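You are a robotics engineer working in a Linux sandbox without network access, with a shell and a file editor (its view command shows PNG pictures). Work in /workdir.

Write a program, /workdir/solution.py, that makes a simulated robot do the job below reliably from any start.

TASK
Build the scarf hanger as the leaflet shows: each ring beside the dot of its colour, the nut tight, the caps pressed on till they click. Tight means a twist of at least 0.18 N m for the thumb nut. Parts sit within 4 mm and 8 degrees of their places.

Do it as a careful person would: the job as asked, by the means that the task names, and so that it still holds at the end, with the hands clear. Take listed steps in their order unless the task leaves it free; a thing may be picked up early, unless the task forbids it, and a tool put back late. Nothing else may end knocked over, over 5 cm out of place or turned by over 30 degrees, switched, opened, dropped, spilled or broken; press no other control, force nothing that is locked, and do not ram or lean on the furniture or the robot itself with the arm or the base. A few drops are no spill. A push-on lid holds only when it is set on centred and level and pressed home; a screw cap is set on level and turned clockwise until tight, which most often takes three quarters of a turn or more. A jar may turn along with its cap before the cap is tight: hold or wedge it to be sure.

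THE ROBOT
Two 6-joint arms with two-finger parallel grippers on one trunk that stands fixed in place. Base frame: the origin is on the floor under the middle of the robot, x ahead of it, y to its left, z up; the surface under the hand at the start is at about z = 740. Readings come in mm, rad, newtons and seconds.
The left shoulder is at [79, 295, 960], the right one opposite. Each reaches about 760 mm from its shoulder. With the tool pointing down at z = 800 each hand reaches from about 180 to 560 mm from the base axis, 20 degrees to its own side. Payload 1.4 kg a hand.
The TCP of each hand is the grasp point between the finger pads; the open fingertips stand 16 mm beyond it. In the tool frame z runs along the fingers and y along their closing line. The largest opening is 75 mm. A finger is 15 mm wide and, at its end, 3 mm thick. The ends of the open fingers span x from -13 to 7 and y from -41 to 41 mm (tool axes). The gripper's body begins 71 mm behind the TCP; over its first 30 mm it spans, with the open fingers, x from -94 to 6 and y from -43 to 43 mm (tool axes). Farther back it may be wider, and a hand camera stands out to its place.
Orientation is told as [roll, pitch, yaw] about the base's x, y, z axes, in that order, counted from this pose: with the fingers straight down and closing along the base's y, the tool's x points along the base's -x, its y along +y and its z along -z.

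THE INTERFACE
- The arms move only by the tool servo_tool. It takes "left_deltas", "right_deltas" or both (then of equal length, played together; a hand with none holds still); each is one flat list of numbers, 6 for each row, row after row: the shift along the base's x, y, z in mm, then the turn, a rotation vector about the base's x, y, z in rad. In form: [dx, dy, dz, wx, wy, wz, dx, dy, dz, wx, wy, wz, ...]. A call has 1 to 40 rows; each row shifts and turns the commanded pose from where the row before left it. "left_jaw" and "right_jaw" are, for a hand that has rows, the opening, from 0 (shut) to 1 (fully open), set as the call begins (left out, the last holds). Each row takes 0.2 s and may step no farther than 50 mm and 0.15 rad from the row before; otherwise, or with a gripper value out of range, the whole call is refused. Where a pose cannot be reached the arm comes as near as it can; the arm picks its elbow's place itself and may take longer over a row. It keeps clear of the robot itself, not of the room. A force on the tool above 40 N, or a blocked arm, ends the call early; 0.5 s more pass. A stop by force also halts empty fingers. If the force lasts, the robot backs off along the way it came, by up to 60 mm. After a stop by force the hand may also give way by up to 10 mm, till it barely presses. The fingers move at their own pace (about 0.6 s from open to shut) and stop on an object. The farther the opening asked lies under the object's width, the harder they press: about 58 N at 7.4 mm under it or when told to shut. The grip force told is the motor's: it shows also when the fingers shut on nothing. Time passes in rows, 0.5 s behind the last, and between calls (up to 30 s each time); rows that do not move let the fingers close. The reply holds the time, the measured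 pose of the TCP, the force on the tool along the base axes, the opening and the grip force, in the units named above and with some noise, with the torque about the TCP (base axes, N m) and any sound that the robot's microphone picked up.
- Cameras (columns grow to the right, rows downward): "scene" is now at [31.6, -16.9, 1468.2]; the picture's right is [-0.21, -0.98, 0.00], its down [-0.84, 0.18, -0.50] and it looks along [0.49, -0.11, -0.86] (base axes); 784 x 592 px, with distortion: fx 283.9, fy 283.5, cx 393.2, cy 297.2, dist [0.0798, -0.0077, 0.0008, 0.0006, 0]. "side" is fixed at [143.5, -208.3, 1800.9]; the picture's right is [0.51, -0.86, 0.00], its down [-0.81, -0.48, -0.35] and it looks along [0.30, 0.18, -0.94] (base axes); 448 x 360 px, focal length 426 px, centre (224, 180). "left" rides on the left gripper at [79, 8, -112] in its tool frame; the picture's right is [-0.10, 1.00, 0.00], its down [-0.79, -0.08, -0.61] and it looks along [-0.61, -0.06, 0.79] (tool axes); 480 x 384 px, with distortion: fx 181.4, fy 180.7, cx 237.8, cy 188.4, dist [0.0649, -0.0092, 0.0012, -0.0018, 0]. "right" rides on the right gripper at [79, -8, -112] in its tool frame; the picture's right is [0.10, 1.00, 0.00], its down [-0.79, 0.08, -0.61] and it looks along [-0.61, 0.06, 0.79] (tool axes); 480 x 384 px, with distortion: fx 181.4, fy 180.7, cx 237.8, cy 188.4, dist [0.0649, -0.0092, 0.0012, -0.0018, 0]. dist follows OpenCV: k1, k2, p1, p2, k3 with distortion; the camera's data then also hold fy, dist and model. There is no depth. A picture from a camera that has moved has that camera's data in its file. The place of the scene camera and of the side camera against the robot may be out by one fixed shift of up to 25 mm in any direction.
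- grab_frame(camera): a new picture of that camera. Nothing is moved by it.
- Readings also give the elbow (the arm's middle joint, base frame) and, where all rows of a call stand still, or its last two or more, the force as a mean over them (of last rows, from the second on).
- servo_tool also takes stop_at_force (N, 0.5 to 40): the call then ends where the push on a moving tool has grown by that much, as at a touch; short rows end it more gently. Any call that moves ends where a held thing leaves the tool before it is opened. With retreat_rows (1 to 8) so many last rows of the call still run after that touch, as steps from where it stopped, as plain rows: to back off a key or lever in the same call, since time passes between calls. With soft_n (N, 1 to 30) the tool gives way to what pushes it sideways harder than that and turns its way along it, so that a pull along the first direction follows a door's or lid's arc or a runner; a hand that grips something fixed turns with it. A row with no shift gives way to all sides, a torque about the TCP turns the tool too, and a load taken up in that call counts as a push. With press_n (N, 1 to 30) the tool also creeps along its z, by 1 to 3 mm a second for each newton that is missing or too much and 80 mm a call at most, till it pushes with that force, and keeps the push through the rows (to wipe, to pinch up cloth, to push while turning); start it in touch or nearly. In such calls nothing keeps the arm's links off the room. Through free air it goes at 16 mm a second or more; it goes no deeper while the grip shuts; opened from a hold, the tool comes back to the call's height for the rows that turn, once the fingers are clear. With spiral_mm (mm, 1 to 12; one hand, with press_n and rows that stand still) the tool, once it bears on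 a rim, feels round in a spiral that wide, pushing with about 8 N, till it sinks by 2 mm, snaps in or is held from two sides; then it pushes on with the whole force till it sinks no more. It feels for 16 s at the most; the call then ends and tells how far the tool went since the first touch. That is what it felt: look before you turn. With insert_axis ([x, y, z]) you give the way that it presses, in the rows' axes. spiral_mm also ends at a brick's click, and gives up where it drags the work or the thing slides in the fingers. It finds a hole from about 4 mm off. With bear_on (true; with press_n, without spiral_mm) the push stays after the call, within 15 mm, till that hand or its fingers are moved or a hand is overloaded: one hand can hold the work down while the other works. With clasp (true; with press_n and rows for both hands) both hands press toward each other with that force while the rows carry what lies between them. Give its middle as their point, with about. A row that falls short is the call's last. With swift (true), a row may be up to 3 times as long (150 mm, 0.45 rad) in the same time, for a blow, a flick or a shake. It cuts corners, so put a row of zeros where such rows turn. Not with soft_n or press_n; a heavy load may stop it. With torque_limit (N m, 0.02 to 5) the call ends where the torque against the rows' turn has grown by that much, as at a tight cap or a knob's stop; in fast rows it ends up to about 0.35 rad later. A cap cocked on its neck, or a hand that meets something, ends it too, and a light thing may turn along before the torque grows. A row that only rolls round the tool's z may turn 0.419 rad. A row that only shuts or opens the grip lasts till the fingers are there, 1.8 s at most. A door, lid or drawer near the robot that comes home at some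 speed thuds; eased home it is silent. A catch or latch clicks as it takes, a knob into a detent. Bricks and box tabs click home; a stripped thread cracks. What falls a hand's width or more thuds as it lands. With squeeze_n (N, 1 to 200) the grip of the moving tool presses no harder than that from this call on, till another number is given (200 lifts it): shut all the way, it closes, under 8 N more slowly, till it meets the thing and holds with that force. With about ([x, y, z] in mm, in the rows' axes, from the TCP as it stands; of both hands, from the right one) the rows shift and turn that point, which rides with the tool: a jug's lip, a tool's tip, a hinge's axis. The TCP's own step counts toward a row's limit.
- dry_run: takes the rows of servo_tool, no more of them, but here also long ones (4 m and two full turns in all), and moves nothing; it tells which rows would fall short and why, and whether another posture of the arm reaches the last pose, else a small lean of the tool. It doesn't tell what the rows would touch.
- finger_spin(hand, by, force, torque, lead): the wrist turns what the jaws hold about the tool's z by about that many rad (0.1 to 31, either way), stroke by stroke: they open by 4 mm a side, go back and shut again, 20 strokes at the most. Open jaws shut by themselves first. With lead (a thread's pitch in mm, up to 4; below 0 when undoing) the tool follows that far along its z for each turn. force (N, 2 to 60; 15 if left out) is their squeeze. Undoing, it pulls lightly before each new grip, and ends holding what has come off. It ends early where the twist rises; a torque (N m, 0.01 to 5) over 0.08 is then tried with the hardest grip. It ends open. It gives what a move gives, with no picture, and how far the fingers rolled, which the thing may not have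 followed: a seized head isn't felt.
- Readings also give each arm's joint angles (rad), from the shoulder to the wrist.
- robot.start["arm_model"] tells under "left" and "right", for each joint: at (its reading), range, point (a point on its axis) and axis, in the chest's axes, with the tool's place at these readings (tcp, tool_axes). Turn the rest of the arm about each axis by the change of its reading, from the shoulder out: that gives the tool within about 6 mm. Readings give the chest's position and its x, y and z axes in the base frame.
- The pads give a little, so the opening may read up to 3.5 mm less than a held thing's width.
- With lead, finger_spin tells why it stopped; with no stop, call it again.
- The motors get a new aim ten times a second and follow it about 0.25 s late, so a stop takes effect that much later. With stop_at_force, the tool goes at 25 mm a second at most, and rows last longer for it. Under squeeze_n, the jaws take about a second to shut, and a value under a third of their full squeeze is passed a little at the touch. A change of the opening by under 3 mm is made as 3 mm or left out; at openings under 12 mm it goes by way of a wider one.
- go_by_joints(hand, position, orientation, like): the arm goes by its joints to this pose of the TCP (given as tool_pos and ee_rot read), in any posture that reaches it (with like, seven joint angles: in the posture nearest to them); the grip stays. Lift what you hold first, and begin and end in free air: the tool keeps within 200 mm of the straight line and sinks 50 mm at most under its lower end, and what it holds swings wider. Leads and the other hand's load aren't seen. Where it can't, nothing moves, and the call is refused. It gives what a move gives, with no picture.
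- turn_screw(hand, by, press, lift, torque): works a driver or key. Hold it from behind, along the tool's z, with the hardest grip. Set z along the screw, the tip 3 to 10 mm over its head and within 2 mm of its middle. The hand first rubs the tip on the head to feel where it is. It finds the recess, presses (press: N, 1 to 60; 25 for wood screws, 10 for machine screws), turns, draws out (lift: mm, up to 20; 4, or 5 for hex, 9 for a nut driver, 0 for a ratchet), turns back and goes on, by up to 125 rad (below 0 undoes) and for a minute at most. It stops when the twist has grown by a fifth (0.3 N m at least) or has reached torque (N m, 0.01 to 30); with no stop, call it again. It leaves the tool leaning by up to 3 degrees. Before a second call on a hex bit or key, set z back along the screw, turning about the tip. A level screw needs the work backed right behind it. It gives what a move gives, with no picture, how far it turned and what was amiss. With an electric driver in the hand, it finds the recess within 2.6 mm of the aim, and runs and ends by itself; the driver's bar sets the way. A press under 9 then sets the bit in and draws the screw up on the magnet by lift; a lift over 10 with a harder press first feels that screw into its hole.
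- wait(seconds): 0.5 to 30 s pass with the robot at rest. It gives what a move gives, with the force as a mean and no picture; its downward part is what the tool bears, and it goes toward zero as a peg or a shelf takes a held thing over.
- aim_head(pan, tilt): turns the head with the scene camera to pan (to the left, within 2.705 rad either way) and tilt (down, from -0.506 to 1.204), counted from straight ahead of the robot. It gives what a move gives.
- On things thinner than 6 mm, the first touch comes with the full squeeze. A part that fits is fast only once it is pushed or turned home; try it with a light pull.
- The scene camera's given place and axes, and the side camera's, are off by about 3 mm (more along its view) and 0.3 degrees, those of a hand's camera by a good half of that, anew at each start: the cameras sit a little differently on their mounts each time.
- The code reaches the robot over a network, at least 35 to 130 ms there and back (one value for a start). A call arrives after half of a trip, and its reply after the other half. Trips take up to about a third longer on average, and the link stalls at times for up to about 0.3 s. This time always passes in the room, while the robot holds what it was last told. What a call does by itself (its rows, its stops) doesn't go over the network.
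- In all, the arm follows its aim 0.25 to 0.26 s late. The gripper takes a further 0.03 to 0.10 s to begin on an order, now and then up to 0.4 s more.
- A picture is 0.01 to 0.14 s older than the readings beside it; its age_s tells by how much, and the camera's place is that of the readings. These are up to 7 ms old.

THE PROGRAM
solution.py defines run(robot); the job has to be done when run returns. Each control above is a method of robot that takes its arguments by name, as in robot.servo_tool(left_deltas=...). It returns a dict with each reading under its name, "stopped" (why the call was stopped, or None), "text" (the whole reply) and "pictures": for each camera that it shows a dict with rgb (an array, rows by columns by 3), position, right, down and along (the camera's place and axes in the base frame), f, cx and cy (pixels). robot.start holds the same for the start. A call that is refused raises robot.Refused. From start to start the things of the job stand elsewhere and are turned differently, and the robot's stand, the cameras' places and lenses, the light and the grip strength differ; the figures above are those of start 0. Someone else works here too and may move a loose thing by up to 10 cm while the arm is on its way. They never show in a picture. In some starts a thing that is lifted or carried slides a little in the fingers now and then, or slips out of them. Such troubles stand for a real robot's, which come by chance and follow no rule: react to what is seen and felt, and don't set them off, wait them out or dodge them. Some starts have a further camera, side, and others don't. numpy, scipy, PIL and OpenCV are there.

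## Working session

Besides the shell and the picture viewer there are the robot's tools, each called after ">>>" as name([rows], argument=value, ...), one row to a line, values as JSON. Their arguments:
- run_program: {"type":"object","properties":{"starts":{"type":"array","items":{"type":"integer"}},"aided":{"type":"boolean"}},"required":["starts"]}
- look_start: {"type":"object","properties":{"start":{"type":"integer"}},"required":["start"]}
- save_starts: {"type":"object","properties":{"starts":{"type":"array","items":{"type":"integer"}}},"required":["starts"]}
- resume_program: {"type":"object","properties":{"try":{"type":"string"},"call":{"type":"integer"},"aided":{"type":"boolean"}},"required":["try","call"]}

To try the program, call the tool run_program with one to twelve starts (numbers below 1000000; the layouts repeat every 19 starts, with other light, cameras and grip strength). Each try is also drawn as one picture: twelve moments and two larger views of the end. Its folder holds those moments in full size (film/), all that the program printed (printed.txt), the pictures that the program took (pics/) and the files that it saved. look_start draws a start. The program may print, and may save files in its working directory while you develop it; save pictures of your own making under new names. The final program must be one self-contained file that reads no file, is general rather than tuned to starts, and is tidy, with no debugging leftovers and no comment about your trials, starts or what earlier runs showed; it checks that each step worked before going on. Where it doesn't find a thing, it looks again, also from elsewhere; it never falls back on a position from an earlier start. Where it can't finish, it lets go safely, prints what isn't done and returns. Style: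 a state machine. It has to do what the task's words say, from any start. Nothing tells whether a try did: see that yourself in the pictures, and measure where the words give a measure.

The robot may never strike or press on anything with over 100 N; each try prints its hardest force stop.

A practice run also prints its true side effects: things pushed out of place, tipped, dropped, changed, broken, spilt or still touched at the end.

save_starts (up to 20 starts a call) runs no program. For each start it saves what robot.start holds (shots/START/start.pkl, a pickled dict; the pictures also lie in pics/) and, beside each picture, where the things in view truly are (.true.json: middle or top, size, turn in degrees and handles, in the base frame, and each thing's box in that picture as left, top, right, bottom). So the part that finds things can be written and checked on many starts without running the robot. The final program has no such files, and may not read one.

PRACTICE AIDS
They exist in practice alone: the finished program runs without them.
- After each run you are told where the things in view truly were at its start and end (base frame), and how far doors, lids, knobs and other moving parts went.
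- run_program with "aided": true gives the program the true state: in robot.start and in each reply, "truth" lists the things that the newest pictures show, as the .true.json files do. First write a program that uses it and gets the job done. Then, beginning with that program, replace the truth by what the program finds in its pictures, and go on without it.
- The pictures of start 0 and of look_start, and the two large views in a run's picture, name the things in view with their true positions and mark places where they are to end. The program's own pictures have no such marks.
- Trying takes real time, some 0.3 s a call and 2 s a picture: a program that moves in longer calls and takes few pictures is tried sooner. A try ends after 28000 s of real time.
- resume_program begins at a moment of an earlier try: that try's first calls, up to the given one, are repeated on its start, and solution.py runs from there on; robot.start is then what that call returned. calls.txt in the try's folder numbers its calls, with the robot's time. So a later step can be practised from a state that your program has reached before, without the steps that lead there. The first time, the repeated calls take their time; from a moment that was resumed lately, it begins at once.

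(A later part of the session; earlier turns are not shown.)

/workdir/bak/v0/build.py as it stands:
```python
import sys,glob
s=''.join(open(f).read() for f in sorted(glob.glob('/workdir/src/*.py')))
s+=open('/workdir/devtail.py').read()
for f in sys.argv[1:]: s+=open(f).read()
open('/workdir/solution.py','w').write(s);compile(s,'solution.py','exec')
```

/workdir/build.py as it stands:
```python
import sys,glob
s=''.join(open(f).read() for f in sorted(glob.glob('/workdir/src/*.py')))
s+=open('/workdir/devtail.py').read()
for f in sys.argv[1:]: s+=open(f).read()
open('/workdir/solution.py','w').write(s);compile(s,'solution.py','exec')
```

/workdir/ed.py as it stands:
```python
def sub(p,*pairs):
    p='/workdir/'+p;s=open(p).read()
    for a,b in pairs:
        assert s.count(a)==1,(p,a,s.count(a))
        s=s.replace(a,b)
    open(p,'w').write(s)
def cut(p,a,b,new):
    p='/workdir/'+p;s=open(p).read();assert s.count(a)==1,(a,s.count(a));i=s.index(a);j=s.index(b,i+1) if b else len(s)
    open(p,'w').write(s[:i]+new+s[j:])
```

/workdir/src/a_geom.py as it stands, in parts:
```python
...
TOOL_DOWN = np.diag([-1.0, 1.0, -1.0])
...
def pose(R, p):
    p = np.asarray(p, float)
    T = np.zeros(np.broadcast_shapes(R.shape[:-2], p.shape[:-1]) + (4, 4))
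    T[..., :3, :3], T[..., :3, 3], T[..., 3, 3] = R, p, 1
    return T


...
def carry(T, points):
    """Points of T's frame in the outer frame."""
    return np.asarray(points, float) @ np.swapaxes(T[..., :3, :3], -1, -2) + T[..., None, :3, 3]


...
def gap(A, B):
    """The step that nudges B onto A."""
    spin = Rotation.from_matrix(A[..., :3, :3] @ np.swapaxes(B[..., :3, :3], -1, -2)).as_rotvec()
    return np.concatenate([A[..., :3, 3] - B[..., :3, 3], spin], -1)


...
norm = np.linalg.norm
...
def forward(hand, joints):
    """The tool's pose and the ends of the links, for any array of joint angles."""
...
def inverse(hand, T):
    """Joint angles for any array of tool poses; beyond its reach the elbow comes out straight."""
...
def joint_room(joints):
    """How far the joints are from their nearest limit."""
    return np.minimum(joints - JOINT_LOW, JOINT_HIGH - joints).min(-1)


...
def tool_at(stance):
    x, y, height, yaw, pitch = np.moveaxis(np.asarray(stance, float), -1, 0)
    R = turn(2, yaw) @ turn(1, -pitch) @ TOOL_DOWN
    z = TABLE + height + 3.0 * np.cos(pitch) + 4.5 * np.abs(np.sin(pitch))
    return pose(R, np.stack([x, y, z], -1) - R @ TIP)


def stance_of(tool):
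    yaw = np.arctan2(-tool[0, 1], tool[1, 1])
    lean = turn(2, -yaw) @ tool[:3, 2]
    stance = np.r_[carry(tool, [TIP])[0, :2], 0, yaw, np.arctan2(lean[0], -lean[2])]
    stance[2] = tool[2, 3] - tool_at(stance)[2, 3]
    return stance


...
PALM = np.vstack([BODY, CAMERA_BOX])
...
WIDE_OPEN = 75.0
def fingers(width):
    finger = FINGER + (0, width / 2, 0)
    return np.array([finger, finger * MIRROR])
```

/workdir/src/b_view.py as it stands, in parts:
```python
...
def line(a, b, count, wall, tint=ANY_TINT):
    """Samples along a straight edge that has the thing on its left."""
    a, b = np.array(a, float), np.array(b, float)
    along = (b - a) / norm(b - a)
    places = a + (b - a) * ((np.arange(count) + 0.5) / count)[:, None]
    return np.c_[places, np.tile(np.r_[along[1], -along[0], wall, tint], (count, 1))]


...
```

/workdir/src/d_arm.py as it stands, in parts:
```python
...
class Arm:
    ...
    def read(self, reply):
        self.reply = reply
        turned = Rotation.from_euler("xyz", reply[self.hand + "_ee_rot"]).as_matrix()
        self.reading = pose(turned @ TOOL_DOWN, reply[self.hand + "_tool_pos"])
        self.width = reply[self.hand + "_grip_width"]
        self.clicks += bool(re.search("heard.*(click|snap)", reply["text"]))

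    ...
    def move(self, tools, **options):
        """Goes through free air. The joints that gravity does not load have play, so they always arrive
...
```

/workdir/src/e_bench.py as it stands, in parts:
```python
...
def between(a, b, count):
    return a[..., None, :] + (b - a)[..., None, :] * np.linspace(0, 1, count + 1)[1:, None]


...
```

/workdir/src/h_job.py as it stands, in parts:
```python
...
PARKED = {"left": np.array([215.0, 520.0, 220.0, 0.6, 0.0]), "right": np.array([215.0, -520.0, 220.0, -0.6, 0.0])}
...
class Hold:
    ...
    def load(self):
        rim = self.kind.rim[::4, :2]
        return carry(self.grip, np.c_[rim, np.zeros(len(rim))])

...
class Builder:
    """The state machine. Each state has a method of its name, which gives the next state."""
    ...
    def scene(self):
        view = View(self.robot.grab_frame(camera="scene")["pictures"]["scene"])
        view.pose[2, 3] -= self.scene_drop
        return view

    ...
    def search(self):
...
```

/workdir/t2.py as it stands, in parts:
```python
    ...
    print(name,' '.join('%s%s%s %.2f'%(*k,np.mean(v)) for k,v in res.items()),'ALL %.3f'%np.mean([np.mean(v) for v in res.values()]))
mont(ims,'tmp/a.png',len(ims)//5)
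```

```bash
cd /workdir && cat > t11.py <<'EOF'
import sys,glob,os,pickle,re
for f in sorted(glob.glob('/workdir/src/*.py'))+['/workdir/devtail.py']: exec(compile(open(f).read(),f,'exec'))
def calls(d):
    f=open(d+'/calls.pkl','rb');s=pickle.load(f);out=[]
    while True:
        try: n,k,r=pickle.load(f)
        except Exception: return s,out
        r.pop('pictures',None);out.append((n,k,r))
def rd(r,h): return pose(Rotation.from_euler('xyz',r[h+'_ee_rot']).as_matrix()@TOOL_DOWN,r[h+'_tool_pos'])
if __name__=='__main__':
  for d in sys.argv[1:]:
    s,C=calls(d);seen=0
    for i,(n,k,r) in enumerate(C):
        m=re.search(r'(left|right) hand out of reach.*\(row (\d+): (.*)\)',r['text']) or re.search(r'the (left|right) (forearm) (leant.*)',r['text'])
        if m and seen<4:
            seen+=1;h=m[1];T=rd(r,h)
            print(d[-7:],i+1,h,m[2],m[3][:50],'| st',stance_of(T),'q',np.array(r[h+'_joint angles']),'el',np.round(r[h+'_elbow']))
EOF
python3 t11.py runs/026_start{38,29,46,37,34}
```

```text
start38 266 left 2 the arm would meet the robot's body; short by 18.0 | st [330.36 127.42  44.47   0.34   0.8 ] q [ 0.84  0.24  0.    2.51 -0.02  2.27  1.05] el [ 115.  239. 1217.]
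start38 267 left 1 the arm would meet the robot's body; short by 19.0 | st [330.36 127.42  44.47   0.34   0.8 ] q [ 0.84  0.24  0.    2.51 -0.02  2.27  1.05] el [ 115.  239. 1217.]
start38 268 left 1 the arm would meet the robot's body; short by 18.0 | st [330.36 127.42  44.47   0.34   0.8 ] q [ 0.84  0.24  0.    2.51 -0.02  2.27  1.05] el [ 115.  239. 1217.]
start38 269 left 1 the arm would meet the robot's body; short by 19.0 | st [330.36 127.52  44.47   0.34   0.8 ] q [ 0.84  0.24  0.    2.51 -0.02  2.27  1.05] el [ 115.  239. 1217.]
start29 14 left 8 the arm can't take that pose from this posture; sh | st [ 318.57 -183.31  113.66    0.01    0.5 ] q [1.16 1.24 0.   0.31 1.38 2.03 1.11] el [ 168.   53. 1046.]
start29 22 right 13 the arm would meet the robot's body; short by 4.0  | st [ 212.3  -290.05  173.3    -0.      0.16] q [ 0.06 -0.45  0.    2.36  1.08  1.58  0.06] el [ -36. -305. 1197.]
start29 23 right 1 the arm would meet the robot's body; short by 19.0 | st [ 212.3  -290.05  173.3    -0.      0.16] q [ 0.06 -0.45  0.    2.36  1.08  1.58  0.06] el [ -36. -305. 1197.]
start29 24 right 1 the arm would meet the robot's body; short by 18.0 | st [ 212.2  -290.05  173.3    -0.      0.16] q [ 0.06 -0.45  0.    2.36  1.08  1.58  0.06] el [ -36. -305. 1197.]
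start46 74 right 9 the arm can't take that pose from this posture; sh | st [413.28  83.64 119.14  -0.16   0.29] q [0.85 1.24 0.   0.26 1.5  1.83 0.99] el [ 239.  -98. 1045.]
start46 75 right 1 the arm can't take that pose from this posture; sh | st [415.67  85.89 128.34  -0.16   0.31] q [0.85 1.21 0.   0.29 1.48 1.83 0.98] el [ 237. -100. 1053.]
start46 76 right 1 joint 4 at its end (1 is at the shoulder); short b | st [416.56  86.96 130.24  -0.16   0.31] q [0.85 1.21 0.   0.28 1.48 1.83 0.98] el [ 237. -100. 1052.]
start46 77 right 1 joint 4 at its end (1 is at the shoulder); short b | st [417.11  88.54 131.44  -0.16   0.31] q [0.85 1.21 0.   0.28 1.48 1.83 0.99] el [ 237. -100. 1053.]
start37 429 left 3 the arm is stretched; short by 7.0 mm and 0.0 rad | st [ 464.19 -231.5    35.99   -1.42    0.8 ] q [ 0.84  1.49  0.    0.28  0.66  1.17 -0.43] el [249.  89. 982.]
start34 65 right forearm leant on something, up to 4 N | st [ 496.86 -163.16    5.92   -0.12   -0.02] q [0.28 1.17 0.   0.89 1.12 1.59 0.4 ] el [ 313. -229. 1063.]
```

View /workdir/runs/026_start38/film.png

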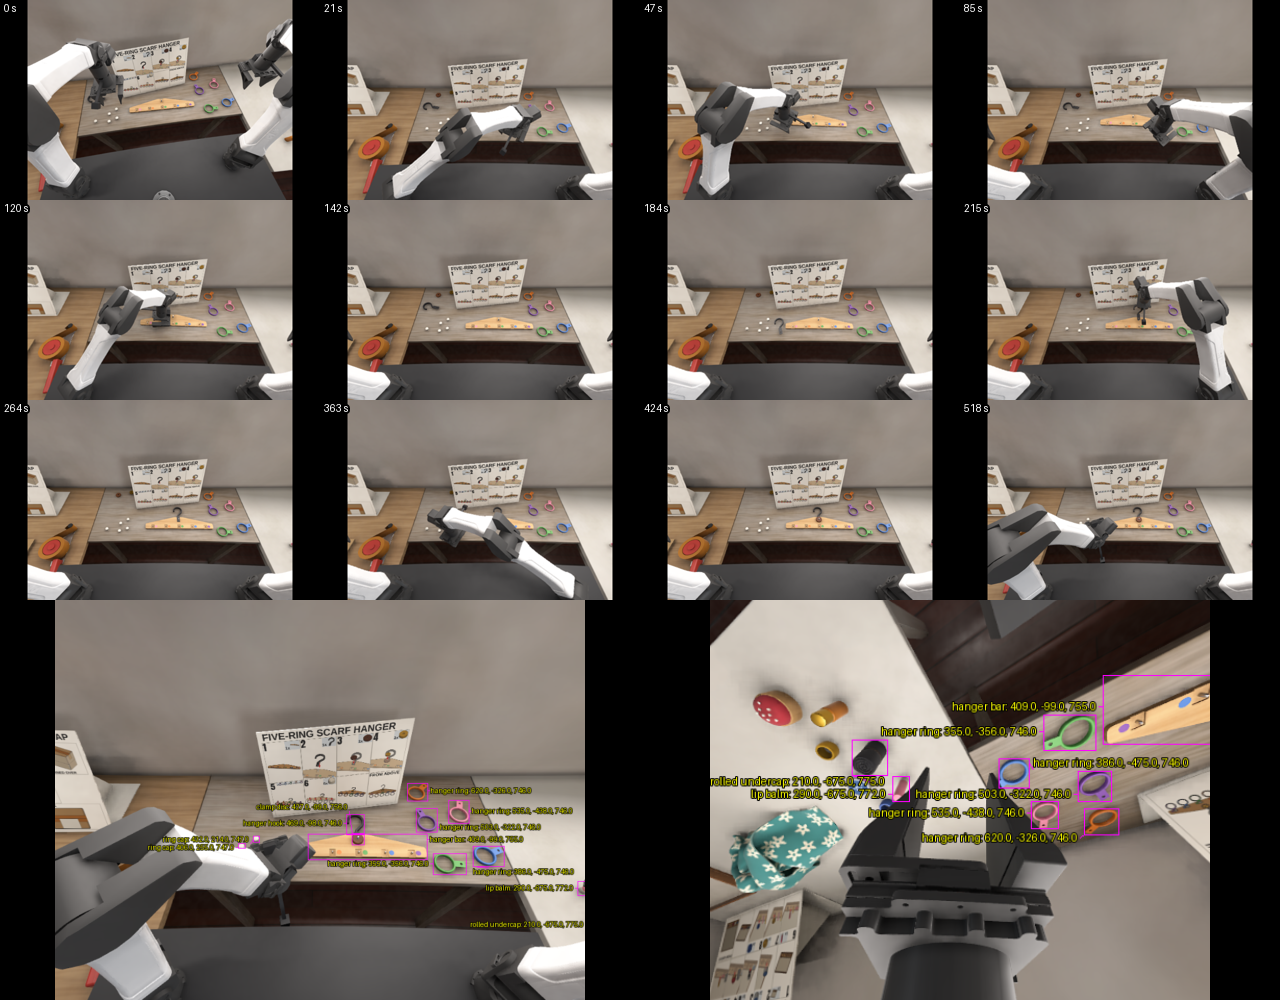

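```bash
cd /workdir && cat > t12.py <<'EOF'
from t11 import *
for d,idx,h in (('runs/026_start46',[74,75,76,77],'right'),('runs/026_start29',[14],'left'),('runs/026_start37',[429],'left')):
    s,C=calls(d)
    for i in idx:
        n,k,r=C[i-1];print(i,inverse(h,rd(r,h)),np.array(r[h+'_joint angles']))
    print(np.reshape(C[idx[0]-1][1][h+'_deltas'],(-1,6))[:12])
print(s['arm_model']['left'])
EOF
python3 t12.py | cut -c1-900; sed -n 1,40p runs/026_start22/printed.txt | cut -c1-160
```

```text
74 [ 0.85  1.25 -1.33 -0.06 -0.26 -0.99] [0.85 1.24 0.   0.26 1.5  1.83 0.99]
75 [ 0.85  1.21 -1.29 -0.09 -0.26 -0.98] [0.85 1.21 0.   0.29 1.48 1.83 0.98]
76 [ 0.85  1.19 -1.25 -0.11 -0.26 -0.98] [0.85 1.21 0.   0.28 1.48 1.83 0.98]
77 [ 0.85  1.2  -1.26 -0.11 -0.26 -0.99] [0.85 1.21 0.   0.28 1.48 1.83 0.99]
[[  2.7   13.3    3.5    0.04  -0.04   0.07]
 [  2.4   14.     3.7   -0.    -0.02   0.07]
 [  2.5   14.2    3.7   -0.    -0.02   0.07]
 [  2.5   14.3    3.8   -0.    -0.02   0.07]
 [  2.5   14.5    3.9   -0.    -0.02   0.07]
 [  2.6   14.6    4.     0.    -0.02   0.07]
 [  2.7   15.     4.2    0.    -0.02   0.07]
 [  0.    -0.     0.     0.     0.    -0.  ]
 [  7.6   22.9    3.9   -0.01  -0.02  -0.02]
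 [ 16.5   27.7    8.3   -0.    -0.01  -0.01]
 [ 16.5   27.8    8.4   -0.    -0.01  -0.01]
 [-28.8  -21.6  -13.2   -0.    -0.     0.01]]
14 [-1.16  1.23 -1.24 -0.2   0.46  1.12] [1.16 1.24 0.   0.31 1.38 2.03 1.11]
[[  9.    -9.2    4.6    0.    -0.     0.05]
 [  8.3  -11.6    6.7   -0.    -0.     0.04]
 [  8.2  -11.5    6.6   -0.    -0.     0.04]
 [  8.2  -11.4    6.7   -0.    -0.     0.04]
 [ 13.7   -1.9    4.9   -0.    -0.01   0.07]
 [ -0.    -0.     0.     0.     0.     0.  ]
 [ -0.    -0.     0.     0.     0.     0.  ]
 [  3.7  -19.9    5.6    0.     0.01  -0.01]
 [  3.8  -19.8    5.6    0.     0.01  -0.01]
 [  0.     0.     0.     0.     0.     0.  ]
 [  0.     0.     0.     0.     0.     0.  ]]
429 [-0.84  1.46 -1.25 -0.93 -0.4  -0.43] [ 0.84  1.49  0.    0.28  0.66  1.17 -0.43]
[[ 1.1 -1.2  8.1  0.   0.  -0. ]
 [ 1.1 -1.2  8.1  0.   0.  -0. ]
 [ 1.1 -1.2  8.1  0.   0.  -0. ]
 [ 1.  -1.2  8.2  0.   0.  -0. ]
 [ 0.   0.   0.   0.   0.   0. ]]
{'at': [-0.51924, 0.09704, 0.0, 1.81793, 1.22016, 1.57917, -0.51697], 'range': [[-2.58309, 3.01942], [-1.53589, 2.05949], [0.0, 0.0], [0.03491, 3.05433], [-1.53589, 1.53589], [0.03491, 3.10669], [-2.05949, 2.05949]], 'point': [[60.0, 300.0, -40.9], [77.4, 309.9, 0.0], [77.4, 309.9, 0.0], [99.6, 322.6, 262.8], [317.4, 447.1, 236.6], [352.1, 467.0, 162.8], [317.8, 447.7, 127.3]], 'axis': [[0.0, 0.0, -1.0], [-0.4963, 0.8682, 0.0], [0.0, 0.0, 0.0], [-0.4963, 0.8682, 0.0], [-0.4963, 0.8682, 0.0], [0.8682, 0.4963, 0.0064], [-0.0014, -0.0105, 0.9999]], 'slides': [False, False, False, False, False, False, False], 'tcp': [274.0, 449.0, -3.8], 'tool_axes': [[-1.0, -0.0023, -0.0014], [-0.0024, 0.9999, 0.0105], [0.0014, 0.0105, -0.9999]]}
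== 0 EXPLORE 0s real 0
bench [486.36 -48.29] 113.35 [ 339.36 -520.29] [734.36 415.71] [620.92 -53.27] ['pink', 'orange', 'green', 'blue', 'purple']
== 4 SURVEY 8s real 7
survey n180/0.62 p[486.35 -47.6  739.34] r[ -0.32  -0.42 113.24] sw-0.08 ['ho', 'cl', 'th', 'pi', 'or', 'gr', 'bl', 'pu', 'ca', 'ca', 'ca', 'ca', 'ca']
== 5 PLAN 8s real 9
== 5 CALIBRATE 8s real 9
calib 0.09 109
calib 1.91 254
calib 3.11 200
calib 4.06 216
calib 3.92 190
calib 4.09 196
calib 4.92 198
== 22 PLAN 52s real 40
== 22 CALIBRATE 52s real 40
calib 0.27 134
Trying to learn where an arm truly is: the right hand has no free way.
== 26 RECOVER 65s real 48
== 26 SURVEY 65s real 48
survey n183/0.64 p[486.48 -47.62 739.06] r[ -0.28  -0.37 113.23] sw-0.08 ['ho', 'cl', 'th', 'pi', 'or', 'gr', 'bl', 'pu', 'ca', 'ca', 'ca', 'ca', 'ca']
== 28 PLAN 73s real 54
== 28 CALIBRATE 73s real 54
calib 0.27 132
Trying to learn where an arm truly is: the right hand has no free way.
== 32 RECOVER 86s real 63
== 32 SURVEY 86s real 63
survey n182/0.63 p[486.37 -47.58 739.23] r[ -0.34  -0.34 113.19] sw-0.09 ['ho', 'cl', 'th', 'pi', 'or', 'gr', 'bl', 'pu', 'ca', 'ca', 'ca', 'ca', 'ca']
== 34 PLAN 95s real 70
== 34 CALIBRATE 95s real 70
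calib 0.27 133
Trying to learn where an arm truly is: the right hand has no free way.
== 38 RECOVER 108s real 79
== 38 SURVEY 108s real 79
survey n189/0.66 p[486.38 -47.65 739.24] r[ -0.21  -0.34 113.22] sw-0.08 ['ho', 'cl', 'th', 'pi', 'or', 'gr', 'bl', 'pu', 'ca', 'ca', 'ca', 'ca', 'ca']
== 40 PLAN 116s real 85
== 40 CALIBRATE 116s real 85
calib 0.28 128
Trying to learn where an arm truly is: the right hand has no free way.
== 44 RECOVER 129s real 93
== 44 SURVEY 129s real 93
```

```bash
cd /workdir && cat > xd.py <<'EOF'
def run(robot):
    b=Builder(robot)
    for arm in b.arms: arm.move(tool_at(between(arm.stance, PARKED[arm.hand], 8)), width=WIDE_OPEN)
    rng=np.random.default_rng(1);out=[];t0=time.time()
    for it in range(6000):
        if len(out)>=700 or time.time()-t0>420: break
        arm=b.arms[it%2];sg=1 if arm.hand=='left' else -1
        st=np.array([400,sg*rng.uniform(-150,560),rng.choice([2,30,60,100,160,220]),0,rng.choice([0,0,0.2,0.4,0.6,0.8])])
        st[3]=np.arctan2(st[1]-sg*300,250)+rng.uniform(-1.6,1.6)*rng.choice([0.4,1])
        S=st-np.outer(np.arange(27),[10,0,0,0,0]);T=tool_at(S)
        if joint_room(inverse(arm.hand,T[0]))<0.05: continue
        rows=[gap(T[0],arm.command)]+[gap(T[i+1],T[i]) for i in range(26)]
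        try: r=robot.dry_run(**{arm.hand+'_deltas':np.ravel(rows).tolist()})
        except robot.Refused as e: print('ref',e);continue
        out.append((arm.hand,S,r['text']))
        if len(out)<3: print(st,r['text'][:600])
    pickle.dump(out,open('dry.pkl','wb'));print(len(out));print(' '*600)
EOF
python3 build.py xd.py
```

```text
(no output)
```

>>> run_program(starts=[0], aided=true)

```text
start 0: the program ran to its end; ended at 44 s after 702 calls; force stops 0; side effects: none; picture: runs/027_start0/film.png
truly, at the start (base frame, mm): hanger bar middle [427.0, -65.0, 755.0], turned -92.0 degrees; hanger ring middle [535.0, -438.0, 746.0], turned -109.0 degrees; hanger ring middle [620.0, -326.0, 746.0], turned -138.0 degrees; hanger ring middle [355.0, -356.0, 746.0], turned 175.0 degrees; hanger ring middle [386.0, -476.0, 746.0], turned -160.0 degrees; hanger ring middle [503.0, -322.0, 746.0], turned -73.0 degrees; hanger hook middle [526.0, 339.0, 746.0], turned -13.0 degrees; clamp disc middle [627.0, 311.0, 744.0], turned 93.0 degrees; thumb nut middle [647.0, 221.0, 746.0], turned -97.0 degrees; ring cap middle [432.0, 214.0, 747.0], turned -59.0 degrees; ring cap middle [372.0, 210.0, 747.0], turned 65.0 degrees; ring cap middle [358.0, 253.0, 747.0], turned -59.0 degrees; ring cap middle [406.0, 255.0, 747.0], turned 57.0 degrees; ring cap middle [371.0, 328.0, 747.0], turned -154.0 degrees; lip balm middle [290.0, -675.0, 772.0], turned -90.0 degrees; rolled undercap middle [210.0, -675.0, 775.0], turned -90.0 degrees
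truly, at the end (base frame, mm): hanger bar middle [427.0, -65.0, 755.0], turned -92.0 degrees; hanger ring middle [535.0, -438.0, 746.0], turned -109.0 degrees; hanger ring middle [620.0, -326.0, 746.0], turned -138.0 degrees; hanger ring middle [355.0, -356.0, 746.0], turned 175.0 degrees; hanger ring middle [386.0, -476.0, 746.0], turned -160.0 degrees; hanger ring middle [503.0, -322.0, 746.0], turned -73.0 degrees; hanger hook middle [526.0, 339.0, 746.0], turned -13.0 degrees; clamp disc middle [627.0, 311.0, 744.0], turned 93.0 degrees; thumb nut middle [647.0, 221.0, 746.0], turned -97.0 degrees; ring cap middle [432.0, 214.0, 747.0], turned -59.0 degrees; ring cap middle [372.0, 210.0, 747.0], turned 65.0 degrees; ring cap middle [358.0, 253.0, 747.0], turned -59.0 degrees; ring cap middle [406.0, 255.0, 747.0], turned 57.0 degrees; ring cap middle [371.0, 328.0, 747.0], turned -154.0 degrees; red tape gun middle [224.0, 534.0, 769.0], turned 10.0 degrees; rolled undercap middle [210.0, -675.0, 775.0], turned -90.0 degrees
truly, parts that move: brown carton right wall turns from 90 (shut) to 0 (open) degrees: 2 at the start, 2 to 2 on the way, 2 at the end
[400.   213.39 160.    -1.47   0.8 ] left hand would fall short: row 24, 25, 26, 27 (row 24: the arm would meet the robot's body; short by 10.0 mm and 0.0 rad; no clear posture reaches the last pose from here)
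[400.   -71.4  220.     1.16   0.8 ] every row is in reach
700
```

```bash
cd /workdir && cat > t13.py <<'EOF'
from t11 import *
import collections
D=pickle.load(open('runs/027_start0/dry.pkl','rb'))
free=[];hit=[];why=collections.Counter()
for h,S,t in D:
    m=re.search(r'\(row (\d+): ([^;]*);',t)
    k=int(m[1])-1 if m else len(S);why[m[2] if m else 'ok']+=1
    sg=1 if h=='left' else -1
    S=S*[1,sg,1,sg,1]
    free+=list(S[:k])
    if m and 'body' in m[2]: hit.append(np.r_[S[k],k])
free=np.array(free);hit=np.array(hit)
if __name__=='__main__':
    print(why,len(free),len(hit))
    import matplotlib;matplotlib.use('Agg');import matplotlib.pyplot as plt
    fig,ax=plt.subplots(1,3,figsize=(18,7))
    pts=lambda S:carry(tool_at(S[:,:5]),np.vstack([*fingers(75),PALM]))
    F=pts(free);H=pts(hit)
    Hn=H[np.arange(len(H)),H[...,0].argmin(1)]
    F=F.reshape(-1,3);F=F[F[:,0]<260]
    for a,(lo,hi) in zip(ax,((-200,200),(230,370),(400,700))):
        m=(F[:,1]>lo)&(F[:,1]<hi);a.plot(F[m,0],F[m,2],'.',ms=1,c='g');m=(Hn[:,1]>lo)&(Hn[:,1]<hi);a.plot(Hn[m,0],Hn[m,2],'r.');a.set_xlim(0,300);a.grid()
    plt.tight_layout();plt.savefig('tmp/a.png',dpi=70)
EOF
python3 t13.py
```

```text
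Counter({"the arm would meet the robot's body": 500, 'ok': 172, 'joint 4 at its end (1 is at the shoulder)': 15, 'joint 6 at its end (1 is at the shoulder)': 10, 'joint 4, 6 at its end (1 is at the shoulder)': 2, 'joint 3 at its end (1 is at the shoulder)': 1}) 14083 500Traceback (most recent call last):
  File "/workdir/t13.py", line 15, in <module>
    import matplotlib;matplotlib.use('Agg');import matplotlib.pyplot as plt
    ^^^^^^^^^^^^^^^^^
ModuleNotFoundError: No module named 'matplotlib'
```

```bash
cd /workdir && python3 - <<'EOF'
from ed import *
cut('t13.py','    import matplotlib',None,'''    pts=lambda S:carry(tool_at(S[:,:5]),np.vstack([*fingers(75),PALM]))
    F=pts(free);H=pts(hit)
    Hn=H[np.arange(len(H)),H[...,0].argmin(1)]
    F=F.reshape(-1,3);F=F[F[:,0]<260]
    ims=[]
    for lo,hi in ((-200,200),(230,370),(400,700)):
        im=np.full((800,420,3),255,np.uint8);px=lambda P:np.c_[P[:,0]*1.6,800-(P[:,2]-720)*1.6].astype(int)
        for x in range(0,260,50): cv2.line(im,(int(x*1.6),0),(int(x*1.6),800),(200,200,200));cv2.putText(im,str(x),(int(x*1.6),795),0,.4,(0,0,0))
        for z in range(750,1220,50): v=int(800-(z-720)*1.6);cv2.line(im,(0,v),(420,v),(200,200,200));cv2.putText(im,str(z),(0,v),0,.4,(0,0,0))
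        for p in px(F[(F[:,1]>lo)&(F[:,1]<hi)]): cv2.circle(im,tuple(p.tolist()),0,(0,170,0),-1)
        for p in px(Hn[(Hn[:,1]>lo)&(Hn[:,1]<hi)]): cv2.circle(im,tuple(p.tolist()),2,(0,0,255),-1)
        ims.append(im)
    cv2.imwrite('tmp/a.png',np.hstack(ims))
''')
EOF
python3 t13.py
```

```text
Counter({"the arm would meet the robot's body": 500, 'ok': 172, 'joint 4 at its end (1 is at the shoulder)': 15, 'joint 6 at its end (1 is at the shoulder)': 10, 'joint 4, 6 at its end (1 is at the shoulder)': 2, 'joint 3 at its end (1 is at the shoulder)': 1}) 14083 500
```

View /workdir/tmp/a.png

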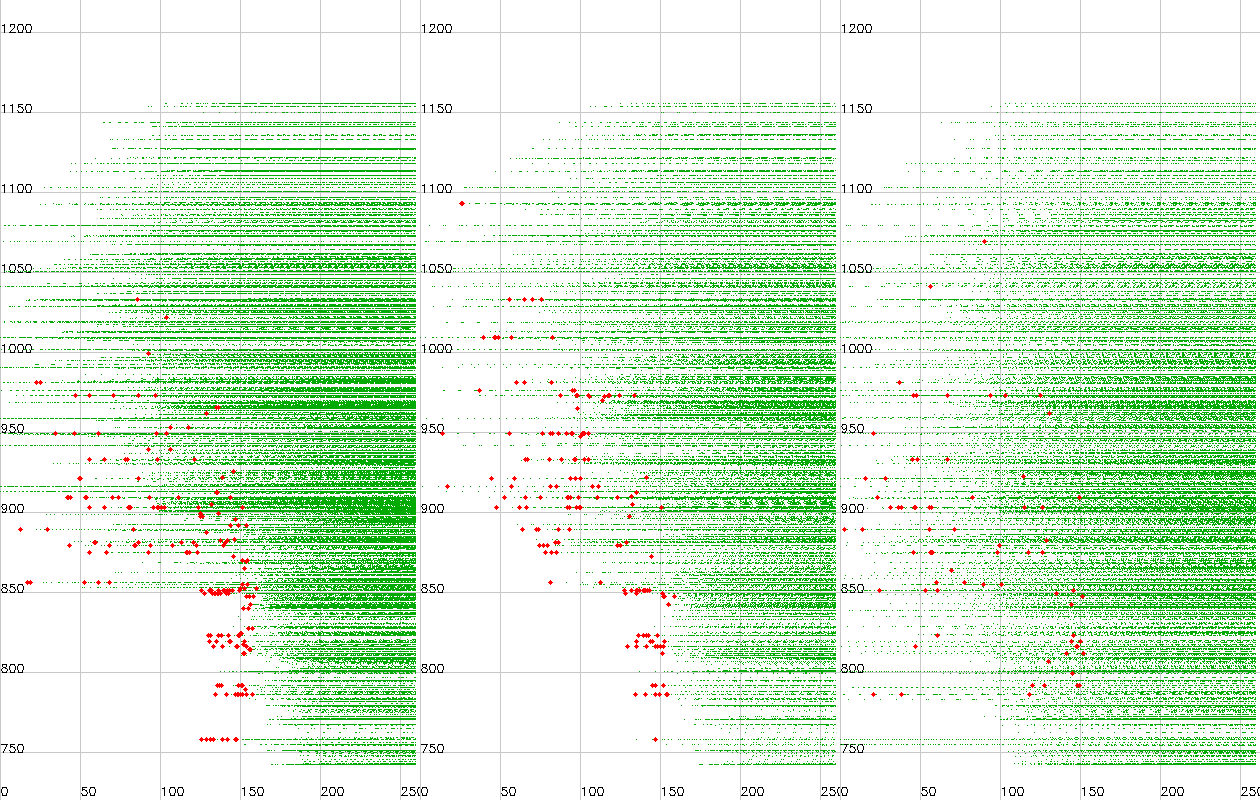

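```bash
cd /workdir && cat > t14.py <<'EOF'
from t13 import *
def feats(S):
    T=tool_at(S[:,:5]);P=carry(T,np.vstack([*fingers(75),PALM]));e=forward('left',inverse('left',T))[1]
    deck=norm(np.maximum(np.stack([P[...,0]-130,np.abs(P[...,1])-450,P[...,2]-835],-1),0),axis=-1).min(-1)
    def seg(a,b):
        d=(b-a)[:,None];t=np.clip(((P-a[:,None])*d).sum(-1)/(d*d).sum(-1),0,1);return norm(P-a[:,None]-t[...,None]*d,axis=-1).min(-1)
    base=np.tile([60,300,835.],(len(S),1))
    return np.c_[deck,seg(base,base+(0,0,125)),seg(e[:,0],e[:,1])]
F=feats(free);H=feats(hit)
best=[]
for a in range(20,70,4):
  for b in range(50,120,5):
    for c in range(40,120,5):
        t=np.array([a,b,c]);best.append(((H>t).all(1).sum(),(~(F>t).all(1)).sum(),a,b,c))
for m in (0,1,2,4,8,16): print(min([x for x in best if x[0]<=m],key=lambda x:x[1],default=None))
t=np.array([32,80,70]);m=(H>t).all(1);print(np.c_[hit[m],H[m]][:20])
print(feats(np.array([[330.36,127.42,44.47,0.34,0.8],[212.3,290,173.3,0,.16],[215,520,220,.6,0]])))
EOF
python3 t14.py
```

```text
(np.int64(0), np.int64(1722), 44, 65, 40)
(np.int64(1), np.int64(1714), 44, 60, 45)
(np.int64(2), np.int64(1525), 40, 65, 40)
(np.int64(3), np.int64(1514), 40, 60, 45)
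(np.int64(8), np.int64(1315), 36, 60, 45)
(np.int64(13), np.int64(1267), 36, 50, 45)
[[ 200.    140.53  100.     -2.08    0.4    20.     33.7   140.25  132.36]
 [ 180.     24.34  100.      0.09    0.6    22.     38.46  226.1   215.6 ]
 [ 190.    -23.21  100.     -2.49    0.2    21.     32.14  280.39  247.58]
 [ 170.     54.21  100.      0.02    0.2    23.     35.35  201.36  188.19]
 [ 160.    444.6   100.      0.16    0.     24.     32.92  102.36   89.63]
 [ 170.     47.93  100.      0.12    0.     23.     32.28  211.11  197.14]
 [ 220.    106.44   60.      0.7     0.4    18.     33.25  190.45  180.95]
 [ 200.    420.05  100.     -0.85    0.6    20.     35.25  124.14  108.08]
 [ 180.    122.81   60.     -0.02    0.2    22.     34.26  148.75  133.73]
 [ 220.      0.74   30.     -1.97    0.6    18.     34.64  242.74  236.68]
 [ 200.    382.73  100.     -0.69    0.6    20.     38.07   88.82   93.46]
 [ 170.    431.53  100.     -0.04    0.4    23.     33.32   99.8    94.41]
 [ 210.   -112.06   60.     -1.8     0.8    19.     32.14  290.64  283.63]
 [ 260.      4.45   30.     -2.07    0.     14.     34.63  295.46  251.56]
 [ 210.    -68.77   60.     -0.42    0.4    19.     33.25  283.86  261.61]
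 [ 190.   -112.6   100.     -0.61    0.4    21.     32.41  303.57  257.75]
 [ 190.    236.4   100.      0.55    0.2    21.     35.13   80.02   78.51]
 [ 220.    -45.45   60.     -1.18    0.2    18.     34.01  245.56  219.95]
 [ 200.    -90.7   100.     -0.92    0.4    20.     34.59  261.89  235.84]
 [ 200.    -74.72  100.     -1.93    0.6    20.     32.13  272.95  255.03]]
[[ 30.54 228.66 214.86]
 [111.86  64.66  32.46]
 [166.71 204.03 115.69]]
```

```bash
cd /workdir && for s in 31 34 46; do echo "## $s"; awk '/TIGHTEN/{f=1} f&&/^(shut|stroke|twist|Trying|survey|SEATED|  TEXT)/{print; n++} n>'$([ $s = 46 ] && echo 5 || echo 30)'{exit}' runs/026_start$s/printed.txt | cut -c1-130 | awk '/^stroke/{k++; if(k>2&&k<9) next} {print}'; grep -B4 -m1 TIGHTEN runs/026_start$s/printed.txt | grep survey | cut -c1-70; done
```

```text
## 31
shut [-0.4   0.46] 9.33 0.92 0.00
Trying to turn the nut tight: the fingers did not close on the bar.
survey n180/0.65 p[ 467.99 -160.45  742.41] r[-0.47 -0.02 97.39] sw-0.15 ['pi', 'or', 'gr', 'bl', 'pu', 'ca', 'ca', 'ca', 'ca', 'c
shut [-6.41 -0.51] 1.83 1.02 32.90
stroke [ 469.44 -178.65   24.49   -1.59    0.01] 0.04 0.00 [457.21  24.12   2.82  -1.45   0.69]
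stroke [ 469.06 -176.44   21.24   -1.59   -0.  ] 0.05 0.00 [457.31  24.16   2.92  -1.45   0.69]
Trying to turn the nut tight: the fingers did not close on the nut.
survey n161/0.62 p[ 484.93 -173.92  741.51] r[ -0.27   0.11 104.08] sw-0.08 ['pi', 'or', 'gr', 'bl', 'pu', 'ca', 'ca', 'ca', 'ca',
shut [0.72 0.21] 7.60 1.38 0.00
Trying to turn the nut tight: the fingers did not close on the bar.
survey n128/0.68 p[ 511.73 -253.44  741.97] r[ -0.11  -0.29 108.07] sw-0.01 ['pi', 'or', 'gr', 'bl', 'pu', 'ca', 'ca', 'ca', 'ca',
shut [-2.81 -0.19] 1.68 0.77 32.90
stroke [ 515.18 -266.12   22.05   -1.79    0.  ] 0.03 0.00 [470.53 -69.76   2.25  -1.26   0.68]
stroke [ 514.64 -266.91   21.24   -1.79    0.  ] 0.07 0.00 [470.42 -69.97   2.35  -1.26   0.68]
  TEXT 786 stopped in row 3 (right hand): the torque grew by the amount asked; the commanded pose is now the measured one
stroke [ 514.62 -267.73   21.34    1.83    0.01] -0.02 0.12 [470.53 -69.56   1.96  -1.26   0.68]
twist [ 513.93 -268.85   21.06    1.96    0.  ] 0.07 [471.78 -69.44   2.55  -1.26   0.68]
twist [ 512.62 -268.91   21.53    1.89    0.  ] 0.15 [472.08 -69.58   2.73  -1.26   0.69]
twist [ 511.85 -269.14   21.54    1.83    0.  ] 0.16 [472.73 -69.25   2.84  -1.25   0.69]
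twist [ 511.66 -269.49   21.54    1.76   -0.  ] 0.22 [472.71 -69.26   2.74  -1.25   0.69]
twist [ 511.67 -269.61   21.44    1.69   -0.  ] 0.26 [472.71 -69.26   2.74  -1.25   0.69]
twist [ 511.61 -269.26   21.36    1.63   -0.  ] 0.32 [472.93 -69.15   2.74  -1.25   0.69]
twist [ 511.68 -269.39   21.33    1.57   -0.  ] 0.35 [473.   -68.96   2.73  -1.26   0.69]
twist [ 511.74 -269.55   21.38    1.51   -0.01] 0.47 [473.2  -68.76   2.73  -1.26   0.69]
stroke [ 511.74 -269.55   21.38    1.51   -0.01] 0.51 0.47 [473.2  -68.76   2.73  -1.26   0.69]
survey n157/0.59 p[ 452.89 -107.17  741.72] r[-0.28  0.02 89.81] sw-0.
## 34
shut [ 0.85 -0.03] 6.58 0.87 0.00
Trying to turn the nut tight: the fingers did not close on the bar.
survey n172/0.71 p[ 437.32 -104.85  740.19] r[-0.13 -0.07 94.31] sw-0.10 ['pi', 'or', 'gr', 'bl', 'pu', 'ca', 'ca', 'ca', 'ca', 'c
shut [-1.94  0.3 ] 2.87 1.35 0.00
Trying to turn the nut tight: the fingers did not close on the bar.
survey n131/0.70 p[ 441.78 -184.18  742.33] r[-0.2  -0.35 96.26] sw-0.12 ['pi', 'or', 'gr', 'bl', 'pu', 'ca', 'ca', 'ca', 'ca', 'c
shut [-0.89  0.84] 4.58 1.28 0.00
Trying to turn the nut tight: the fingers did not close on the bar.
survey n133/0.71 p[ 453.64 -277.81  740.99] r[-0.16 -0.2  97.99] sw-0.06 ['pi', 'or', 'gr', 'bl', 'pu', 'ca', 'ca', 'ca', 'ca', 'c
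shut [-0.64  1.19] 8.76 0.86 0.00
Trying to turn the nut tight: the fingers did not close on the bar.
survey n128/0.68 p[ 474.77 -349.63  739.96] r[ -0.13  -0.24 104.3 ] sw-0.05 ['pi', 'or', 'gr', 'bl', 'pu', 'ca', 'ca', 'ca', 'ca',
shut [-1.47 -1.61] 0.77 0.44 32.40
stroke [ 470.05 -370.83   23.11   -1.99   -0.  ] 0.03 0.00 [ 446.36 -167.24    1.33   -1.34    0.7 ]
stroke [ 468.8  -370.84   20.64   -2.      0.  ] 0.03 0.00 [ 445.81 -167.57    1.32   -1.34    0.7 ]
stroke [ 467.88 -373.38   20.07   -2.      0.01] 0.06 0.00 [ 445.3  -167.58    1.33   -1.34    0.7 ]
  TEXT 452 stopped in row 33 (right hand): the torque grew by the amount asked; the commanded pose is now the measured one
stroke [ 467.95 -373.46   19.79   -1.95    0.01] 0.01 0.12 [ 444.98 -167.9     1.52   -1.34    0.7 ]
twist [ 466.58 -371.17   20.16    1.74    0.  ] 0.10 [ 444.55 -168.33    1.63   -1.35    0.7 ]
twist [ 466.72 -371.31   20.18    1.68    0.  ] 0.14 [ 444.44 -168.44    1.62   -1.35    0.7 ]
twist [ 466.8  -370.91   20.18    1.61    0.  ] 0.11 [ 444.44 -168.54    1.62   -1.35    0.7 ]
twist [ 466.96 -370.86   20.17    1.55   -0.  ] 0.17 [ 444.54 -168.44    1.62   -1.35    0.7 ]
twist [ 466.83 -370.58   20.1     1.48    0.  ] 0.31 [ 444.55 -168.33    1.63   -1.35    0.7 ]
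twist [ 466.7  -370.71   20.15    1.42    0.  ] 0.30 [ 444.73 -168.24    1.53   -1.35    0.7 ]
twist [ 466.15 -370.86   20.42    1.35   -0.  ] 0.37 [ 445.25 -168.03    1.63   -1.35    0.7 ]
survey n189/0.71 p[431.38 -33.33 739.91] r[-0.11 -0.01 91.34] sw-0.08 
## 46
shut [ 0.17 -1.48] 4.97 -2.71 0.00
Trying to turn the nut tight: the fingers did not close on the bar.
survey n137/0.73 p[436.17  68.23 739.2 ] r[-0.19 -0.11 86.16] sw0.03 ['pi', 'or', 'gr', 'bl', 'pu', 'ca', 'ca', 'ca', 'ca', 'ca']
shut [ 0.98 -2.36] 6.02 -3.81 0.00
Trying to turn the nut tight: the fingers did not close on the bar.
survey n148/0.79 p[441.07 141.57 739.49] r[-0.18  0.01 84.12] sw-0.01 ['pi', 'or', 'gr', 'bl', 'pu', 'ca', 'ca', 'ca', 'ca', 'ca']
survey n197/0.74 p[427.25  -3.36 740.81] r[-0.3   0.04 92.75] sw-0.05 
```

```bash
cd /workdir && cat > t15.py <<'EOF'
from t11 import *
d=sys.argv[1];s,C=calls(d);h=sys.argv[4]
for i in range(int(sys.argv[2]),int(sys.argv[3])):
    n,k,r=C[i];dl=np.reshape(k.get(h+'_deltas',np.zeros(6)),(-1,6))
    print(i+1,n[:5],len(dl),dl.sum(0)[:3],k.get(h+'_jaw'),'st',stance_of(rd(r,h)),'w',r[h+'_grip_width'],'F',np.array(r.get(h+'_mean force',r[h+'_ft_force'])))
EOF
grep -A1 -m1 TIGHTEN runs/026_start31/printed.txt; n=$(grep -m1 TIGHTEN runs/026_start31/printed.txt | cut -d' ' -f2); python3 t15.py runs/026_start31 $((n+4)) $((n+17)) left
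```

```text
== 664 TIGHTEN 815s real 779
shut [-0.4   0.46] 9.33 0.92 0.00
669 servo 3 [-0.7 -0.5 -7.1] None st [484.69  60.35  20.72  -1.59   0.75] w 54.0 F [0.3 1.  0.5]
670 servo 4 [-1.9  1.2 -9.8] None st [481.59  62.26   9.52  -1.59   0.75] w 54.0 F [-0.7  0.3  0.2]
671 servo 5 [ 0.  0. -8.] None st [481.39  62.14   6.83  -1.59   0.76] w 54.4 F [-1.62  1.62  3.7 ]
672 servo 3 [ 0.  0. -2.] None st [481.39  62.04   6.83  -1.59   0.76] w 54.4 F [-1.63  1.5   4.31]
673 servo 2 [-0.1  0.   9.7] None st [481.39  62.34   7.63  -1.59   0.76] w 54.0 F [ 0.8  0.1 -0.1]
674 servo 2 [0.  0.  1.5] None st [480.97  62.44   7.63  -1.59   0.76] w 54.0 F [-0.3 -0.2 -0.1]
675 servo 2 [0.  0.  1.5] None st [479.61  62.68   7.4   -1.59   0.75] w 54.0 F [-2.2  1.   0.1]
676 servo 2 [0.  0.  1.5] None st [479.09  62.88   7.8   -1.59   0.75] w 54.0 F [ 1.6 -0.6 -0.1]
677 servo 2 [0.  0.  1.5] None st [479.51  62.56   9.82  -1.59   0.75] w 54.0 F [ 1.9 -1.1 -0.3]
678 servo 4 [0. 0. 0.] 0.0 st [482.12  62.11  16.25  -1.59   0.76] w 0.0 F [0.1  0.48 0.55]
679 servo 3 [0. 0. 0.] 0.18666666666666668 st [481.28  62.31  14.55  -1.59   0.76] w 14.1 F [0.46 0.18 0.36]
680 servo 5 [-0.2  0.1 32.1] None st [477.86  63.44  41.33  -1.59   0.76] w 14.1 F [-1.2  0.3 -0.8]
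681 servo 38 [-252.5  441.   173.2] None st [226.05 512.31 216.84   0.59   0.03] w 14.1 F [0.41 1.18 0.35]
```

```bash
cd /workdir && sed -n 1,62p runs/026_start25/printed.txt | grep -vE "^(calib|==.*(PLAN|SURVEY))" | cut -c1-150
```

```text
== 0 EXPLORE 0s real 0
bench [547.33 -97.4 ] -89.95 [ 514.33 -373.4 ] [909.33 372.6 ] [686.45 -97.31] ['pink', 'orange', 'green', 'blue', 'purple']
survey n188/0.65 p[547.51 -97.44 739.86] r[  0.23   0.07 -89.88] sw-0.11 ['ho', 'cl', 'th', 'or', 'pu', 'ca', 'ca', 'ca']
== 5 CALIBRATE 8s real 9
== 22 CALIBRATE 54s real 41
site 18.23 [-10. -70.   0.   0.   0.  -0.]
HOP purple ring right [ 12.95 -65.93   0.52   6.  ] 0.00 [ 627.43 -365.15] [ 637.21 -344.58] False 1.07
== 38 PICK 95s real 74
pick purple ring n64/0.60 p[ 632.38 -366.53  740.04] r[  -0.21    0.04 -107.17] sw-0.01 [ 4.96 -1.38  0.04]
shut [-2.38 -0.13] 5.20 1.14 6.00
grip n57/0.65 p[474.96 470.95 741.31] r[  0.24   0.   -33.41] sw-0.02 [1.21 0.04 0.16] 6.00
== 53 LAY 118s real 88
survey n191/0.66 p[547.58 -97.46 739.7 ] r[  0.23   0.07 -89.88] sw-0.10 ['ho', 'cl', 'th', 'or', 'pu', 'ca', 'ca', 'ca']
== 63 SLIDE 137s real 103
shut [ 0.63 -0.48] 3.88 1.36 53.30
slide [ -7.04 -72.36   0.     0.     0.    -0.04]
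slide [-0.99 -4.63  0.    0.    0.   -0.01]
slide [ 0.15 -0.47  0.    0.    0.   -0.01]
survey n200/0.70 p[ 537.59 -165.81  739.7 ] r[  0.37   0.17 -89.4 ] sw-0.13 ['ho', 'cl', 'th', 'or', 'pu', 'ca', 'ca', 'ca']
HOP hook left [19.46 83.21 -0.91  7.8 ] 32.00 [635.64 377.03] [611.76 -58.99] False 6.17
== 84 PICK 175s real 132
pick hook n110/0.77 p[634.89 383.84 738.26] r[  0.04   0.   142.93] sw0.01 [-0.76  6.81 -1.74]
shut [ 0.05 -0.79] 5.72 -0.34 8.20
grip n87/0.83 p[ 320.01 -574.33  739.85] r[-0.23  0.09 51.13] sw-0.04 [2.5  0.24 0.2 ] 8.20
== 98 LAY 198s real 146
survey n201/0.70 p[ 537.61 -165.82  739.61] r[  0.36   0.18 -89.39] sw-0.13 ['ho', 'cl', 'th', 'or', 'pu', 'ca', 'ca', 'ca']
HOP hook right [-22.9   77.25   1.19   7.8 ] 32.00 [608.72 -59.63] [ 555.86 -165.63] True 3.94
== 108 PICK 223s real 166
pick hook n66/0.46 p[610.35 -58.55 739.76] r[-0.17  0.02  6.14] sw-0.07 [ 1.63  1.08 -0.24]
shut [-0.07 -1.72] 4.81 1.20 8.10
grip n29/0.27 p[ 173.25 -552.98  741.18] r[  0.07   0.01 -75.4 ] sw-0.13 [-0.08  0.02 -0.02] 8.10
== 123 MOUNT 248s real 181
grip n42/0.58 p[643.97  96.89 772.68] r[ -1.38   0.32 -77.89] sw-0.08 [ 3.98  0.07 -0.13] 8.10
slid [-3.32  0.07  2.2 ] [1.34 1.1  2.09]
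Trying to put the part on its pin: the hook has slid in the fingers.
== 125 RECOVER 254s real 186
== 126 LAY 255s real 187
```

```bash
cd /workdir && ls runs/026_start25/pics | head -4; python3 - <<'EOF'
import cv2,glob,numpy as np
ims=[]
for s in (25,34):
    f=sorted(glob.glob(f'/workdir/runs/026_start{s}/pics/*scene.png'));print(f[:3])
    im=cv2.imread(f[1]);ims.append(cv2.resize(im[120:420,130:660],None,fx=2,fy=2,interpolation=cv2.INTER_CUBIC))
cv2.imwrite('/workdir/tmp/a.png',np.vstack(ims))
EOF
grep -h "^bench" runs/02[3-6]_*/printed.txt | cut -c1-90
```

```text
000_left.json
000_left.png
000_right.json
000_right.png
['/workdir/runs/026_start25/pics/000_scene.png', '/workdir/runs/026_start25/pics/005_scene.png', '/workdir/runs/026_start25/pics/006_scene.png']
['/workdir/runs/026_start34/pics/000_scene.png', '/workdir/runs/026_start34/pics/005_scene.png', '/workdir/runs/026_start34/pics/006_scene.png']
bench [299.15  -3.59] -90.11 [ 198.15 -473.59] [593.15 460.41] [470.96  -2.62] ['pink', 'o
bench [337.02  12.98] -98.57 [ 244.02 -483.02] [639.02 450.98] [524.33 -18.95] ['pink', 'o
bench [437.01  61.31] -91.84 [ 254.01 -336.69] [649.01 513.31] [525.39  58.04] ['pink', 'o
bench [284.75  12.71] -90.04 [ 183.75 -455.29] [578.75 476.71] [455.93  14.31] ['pink', 'o
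bench [353.06  16.41] -98.74 [ 260.06 -477.59] [655.06 452.41] [539.99 -16.33] ['pink', 'o
bench [454.22   4.55] 94.26 [ 305.22 -469.45] [700.22 464.55] [586.99  -9.26] ['pink', 'or
bench [486.36 -48.29] 113.35 [ 339.36 -520.29] [734.36 415.71] [620.92 -53.27] ['pink', 'o
bench [547.33 -97.4 ] -89.95 [ 514.33 -373.4 ] [909.33 372.6 ] [686.45 -97.31] ['pink', 'o
bench [330.02 -11.5 ] -80.61 [ 247.02 -455.5 ] [642.02 478.5 ] [449.78  -5.27] ['pink', 'o
bench [ 472.13 -107.18] 67.96 [ 339.13 -563.18] [734.13 378.82] [608.74 -97.21] ['pink', '
bench [348.65  44.37] 91.98 [ 297.65 -453.63] [692.65 480.37] [580.55  29.55] ['pink', 'or
bench [ 505.7  -168.55] 116.14 [ 358.7  -612.55] [753.7  317.45] [ 641.17 -150.  ] ['pink'
bench [424.37 -77.1 ] -91.88 [ 297.37 -531.1 ] [692.37 402.9 ] [539.28 -50.79] ['pink', 'o
bench [445.89  -0.93] 94.40 [ 296.89 -476.93] [691.89 459.07] [578.98 -14.82] ['pink', 'or
```

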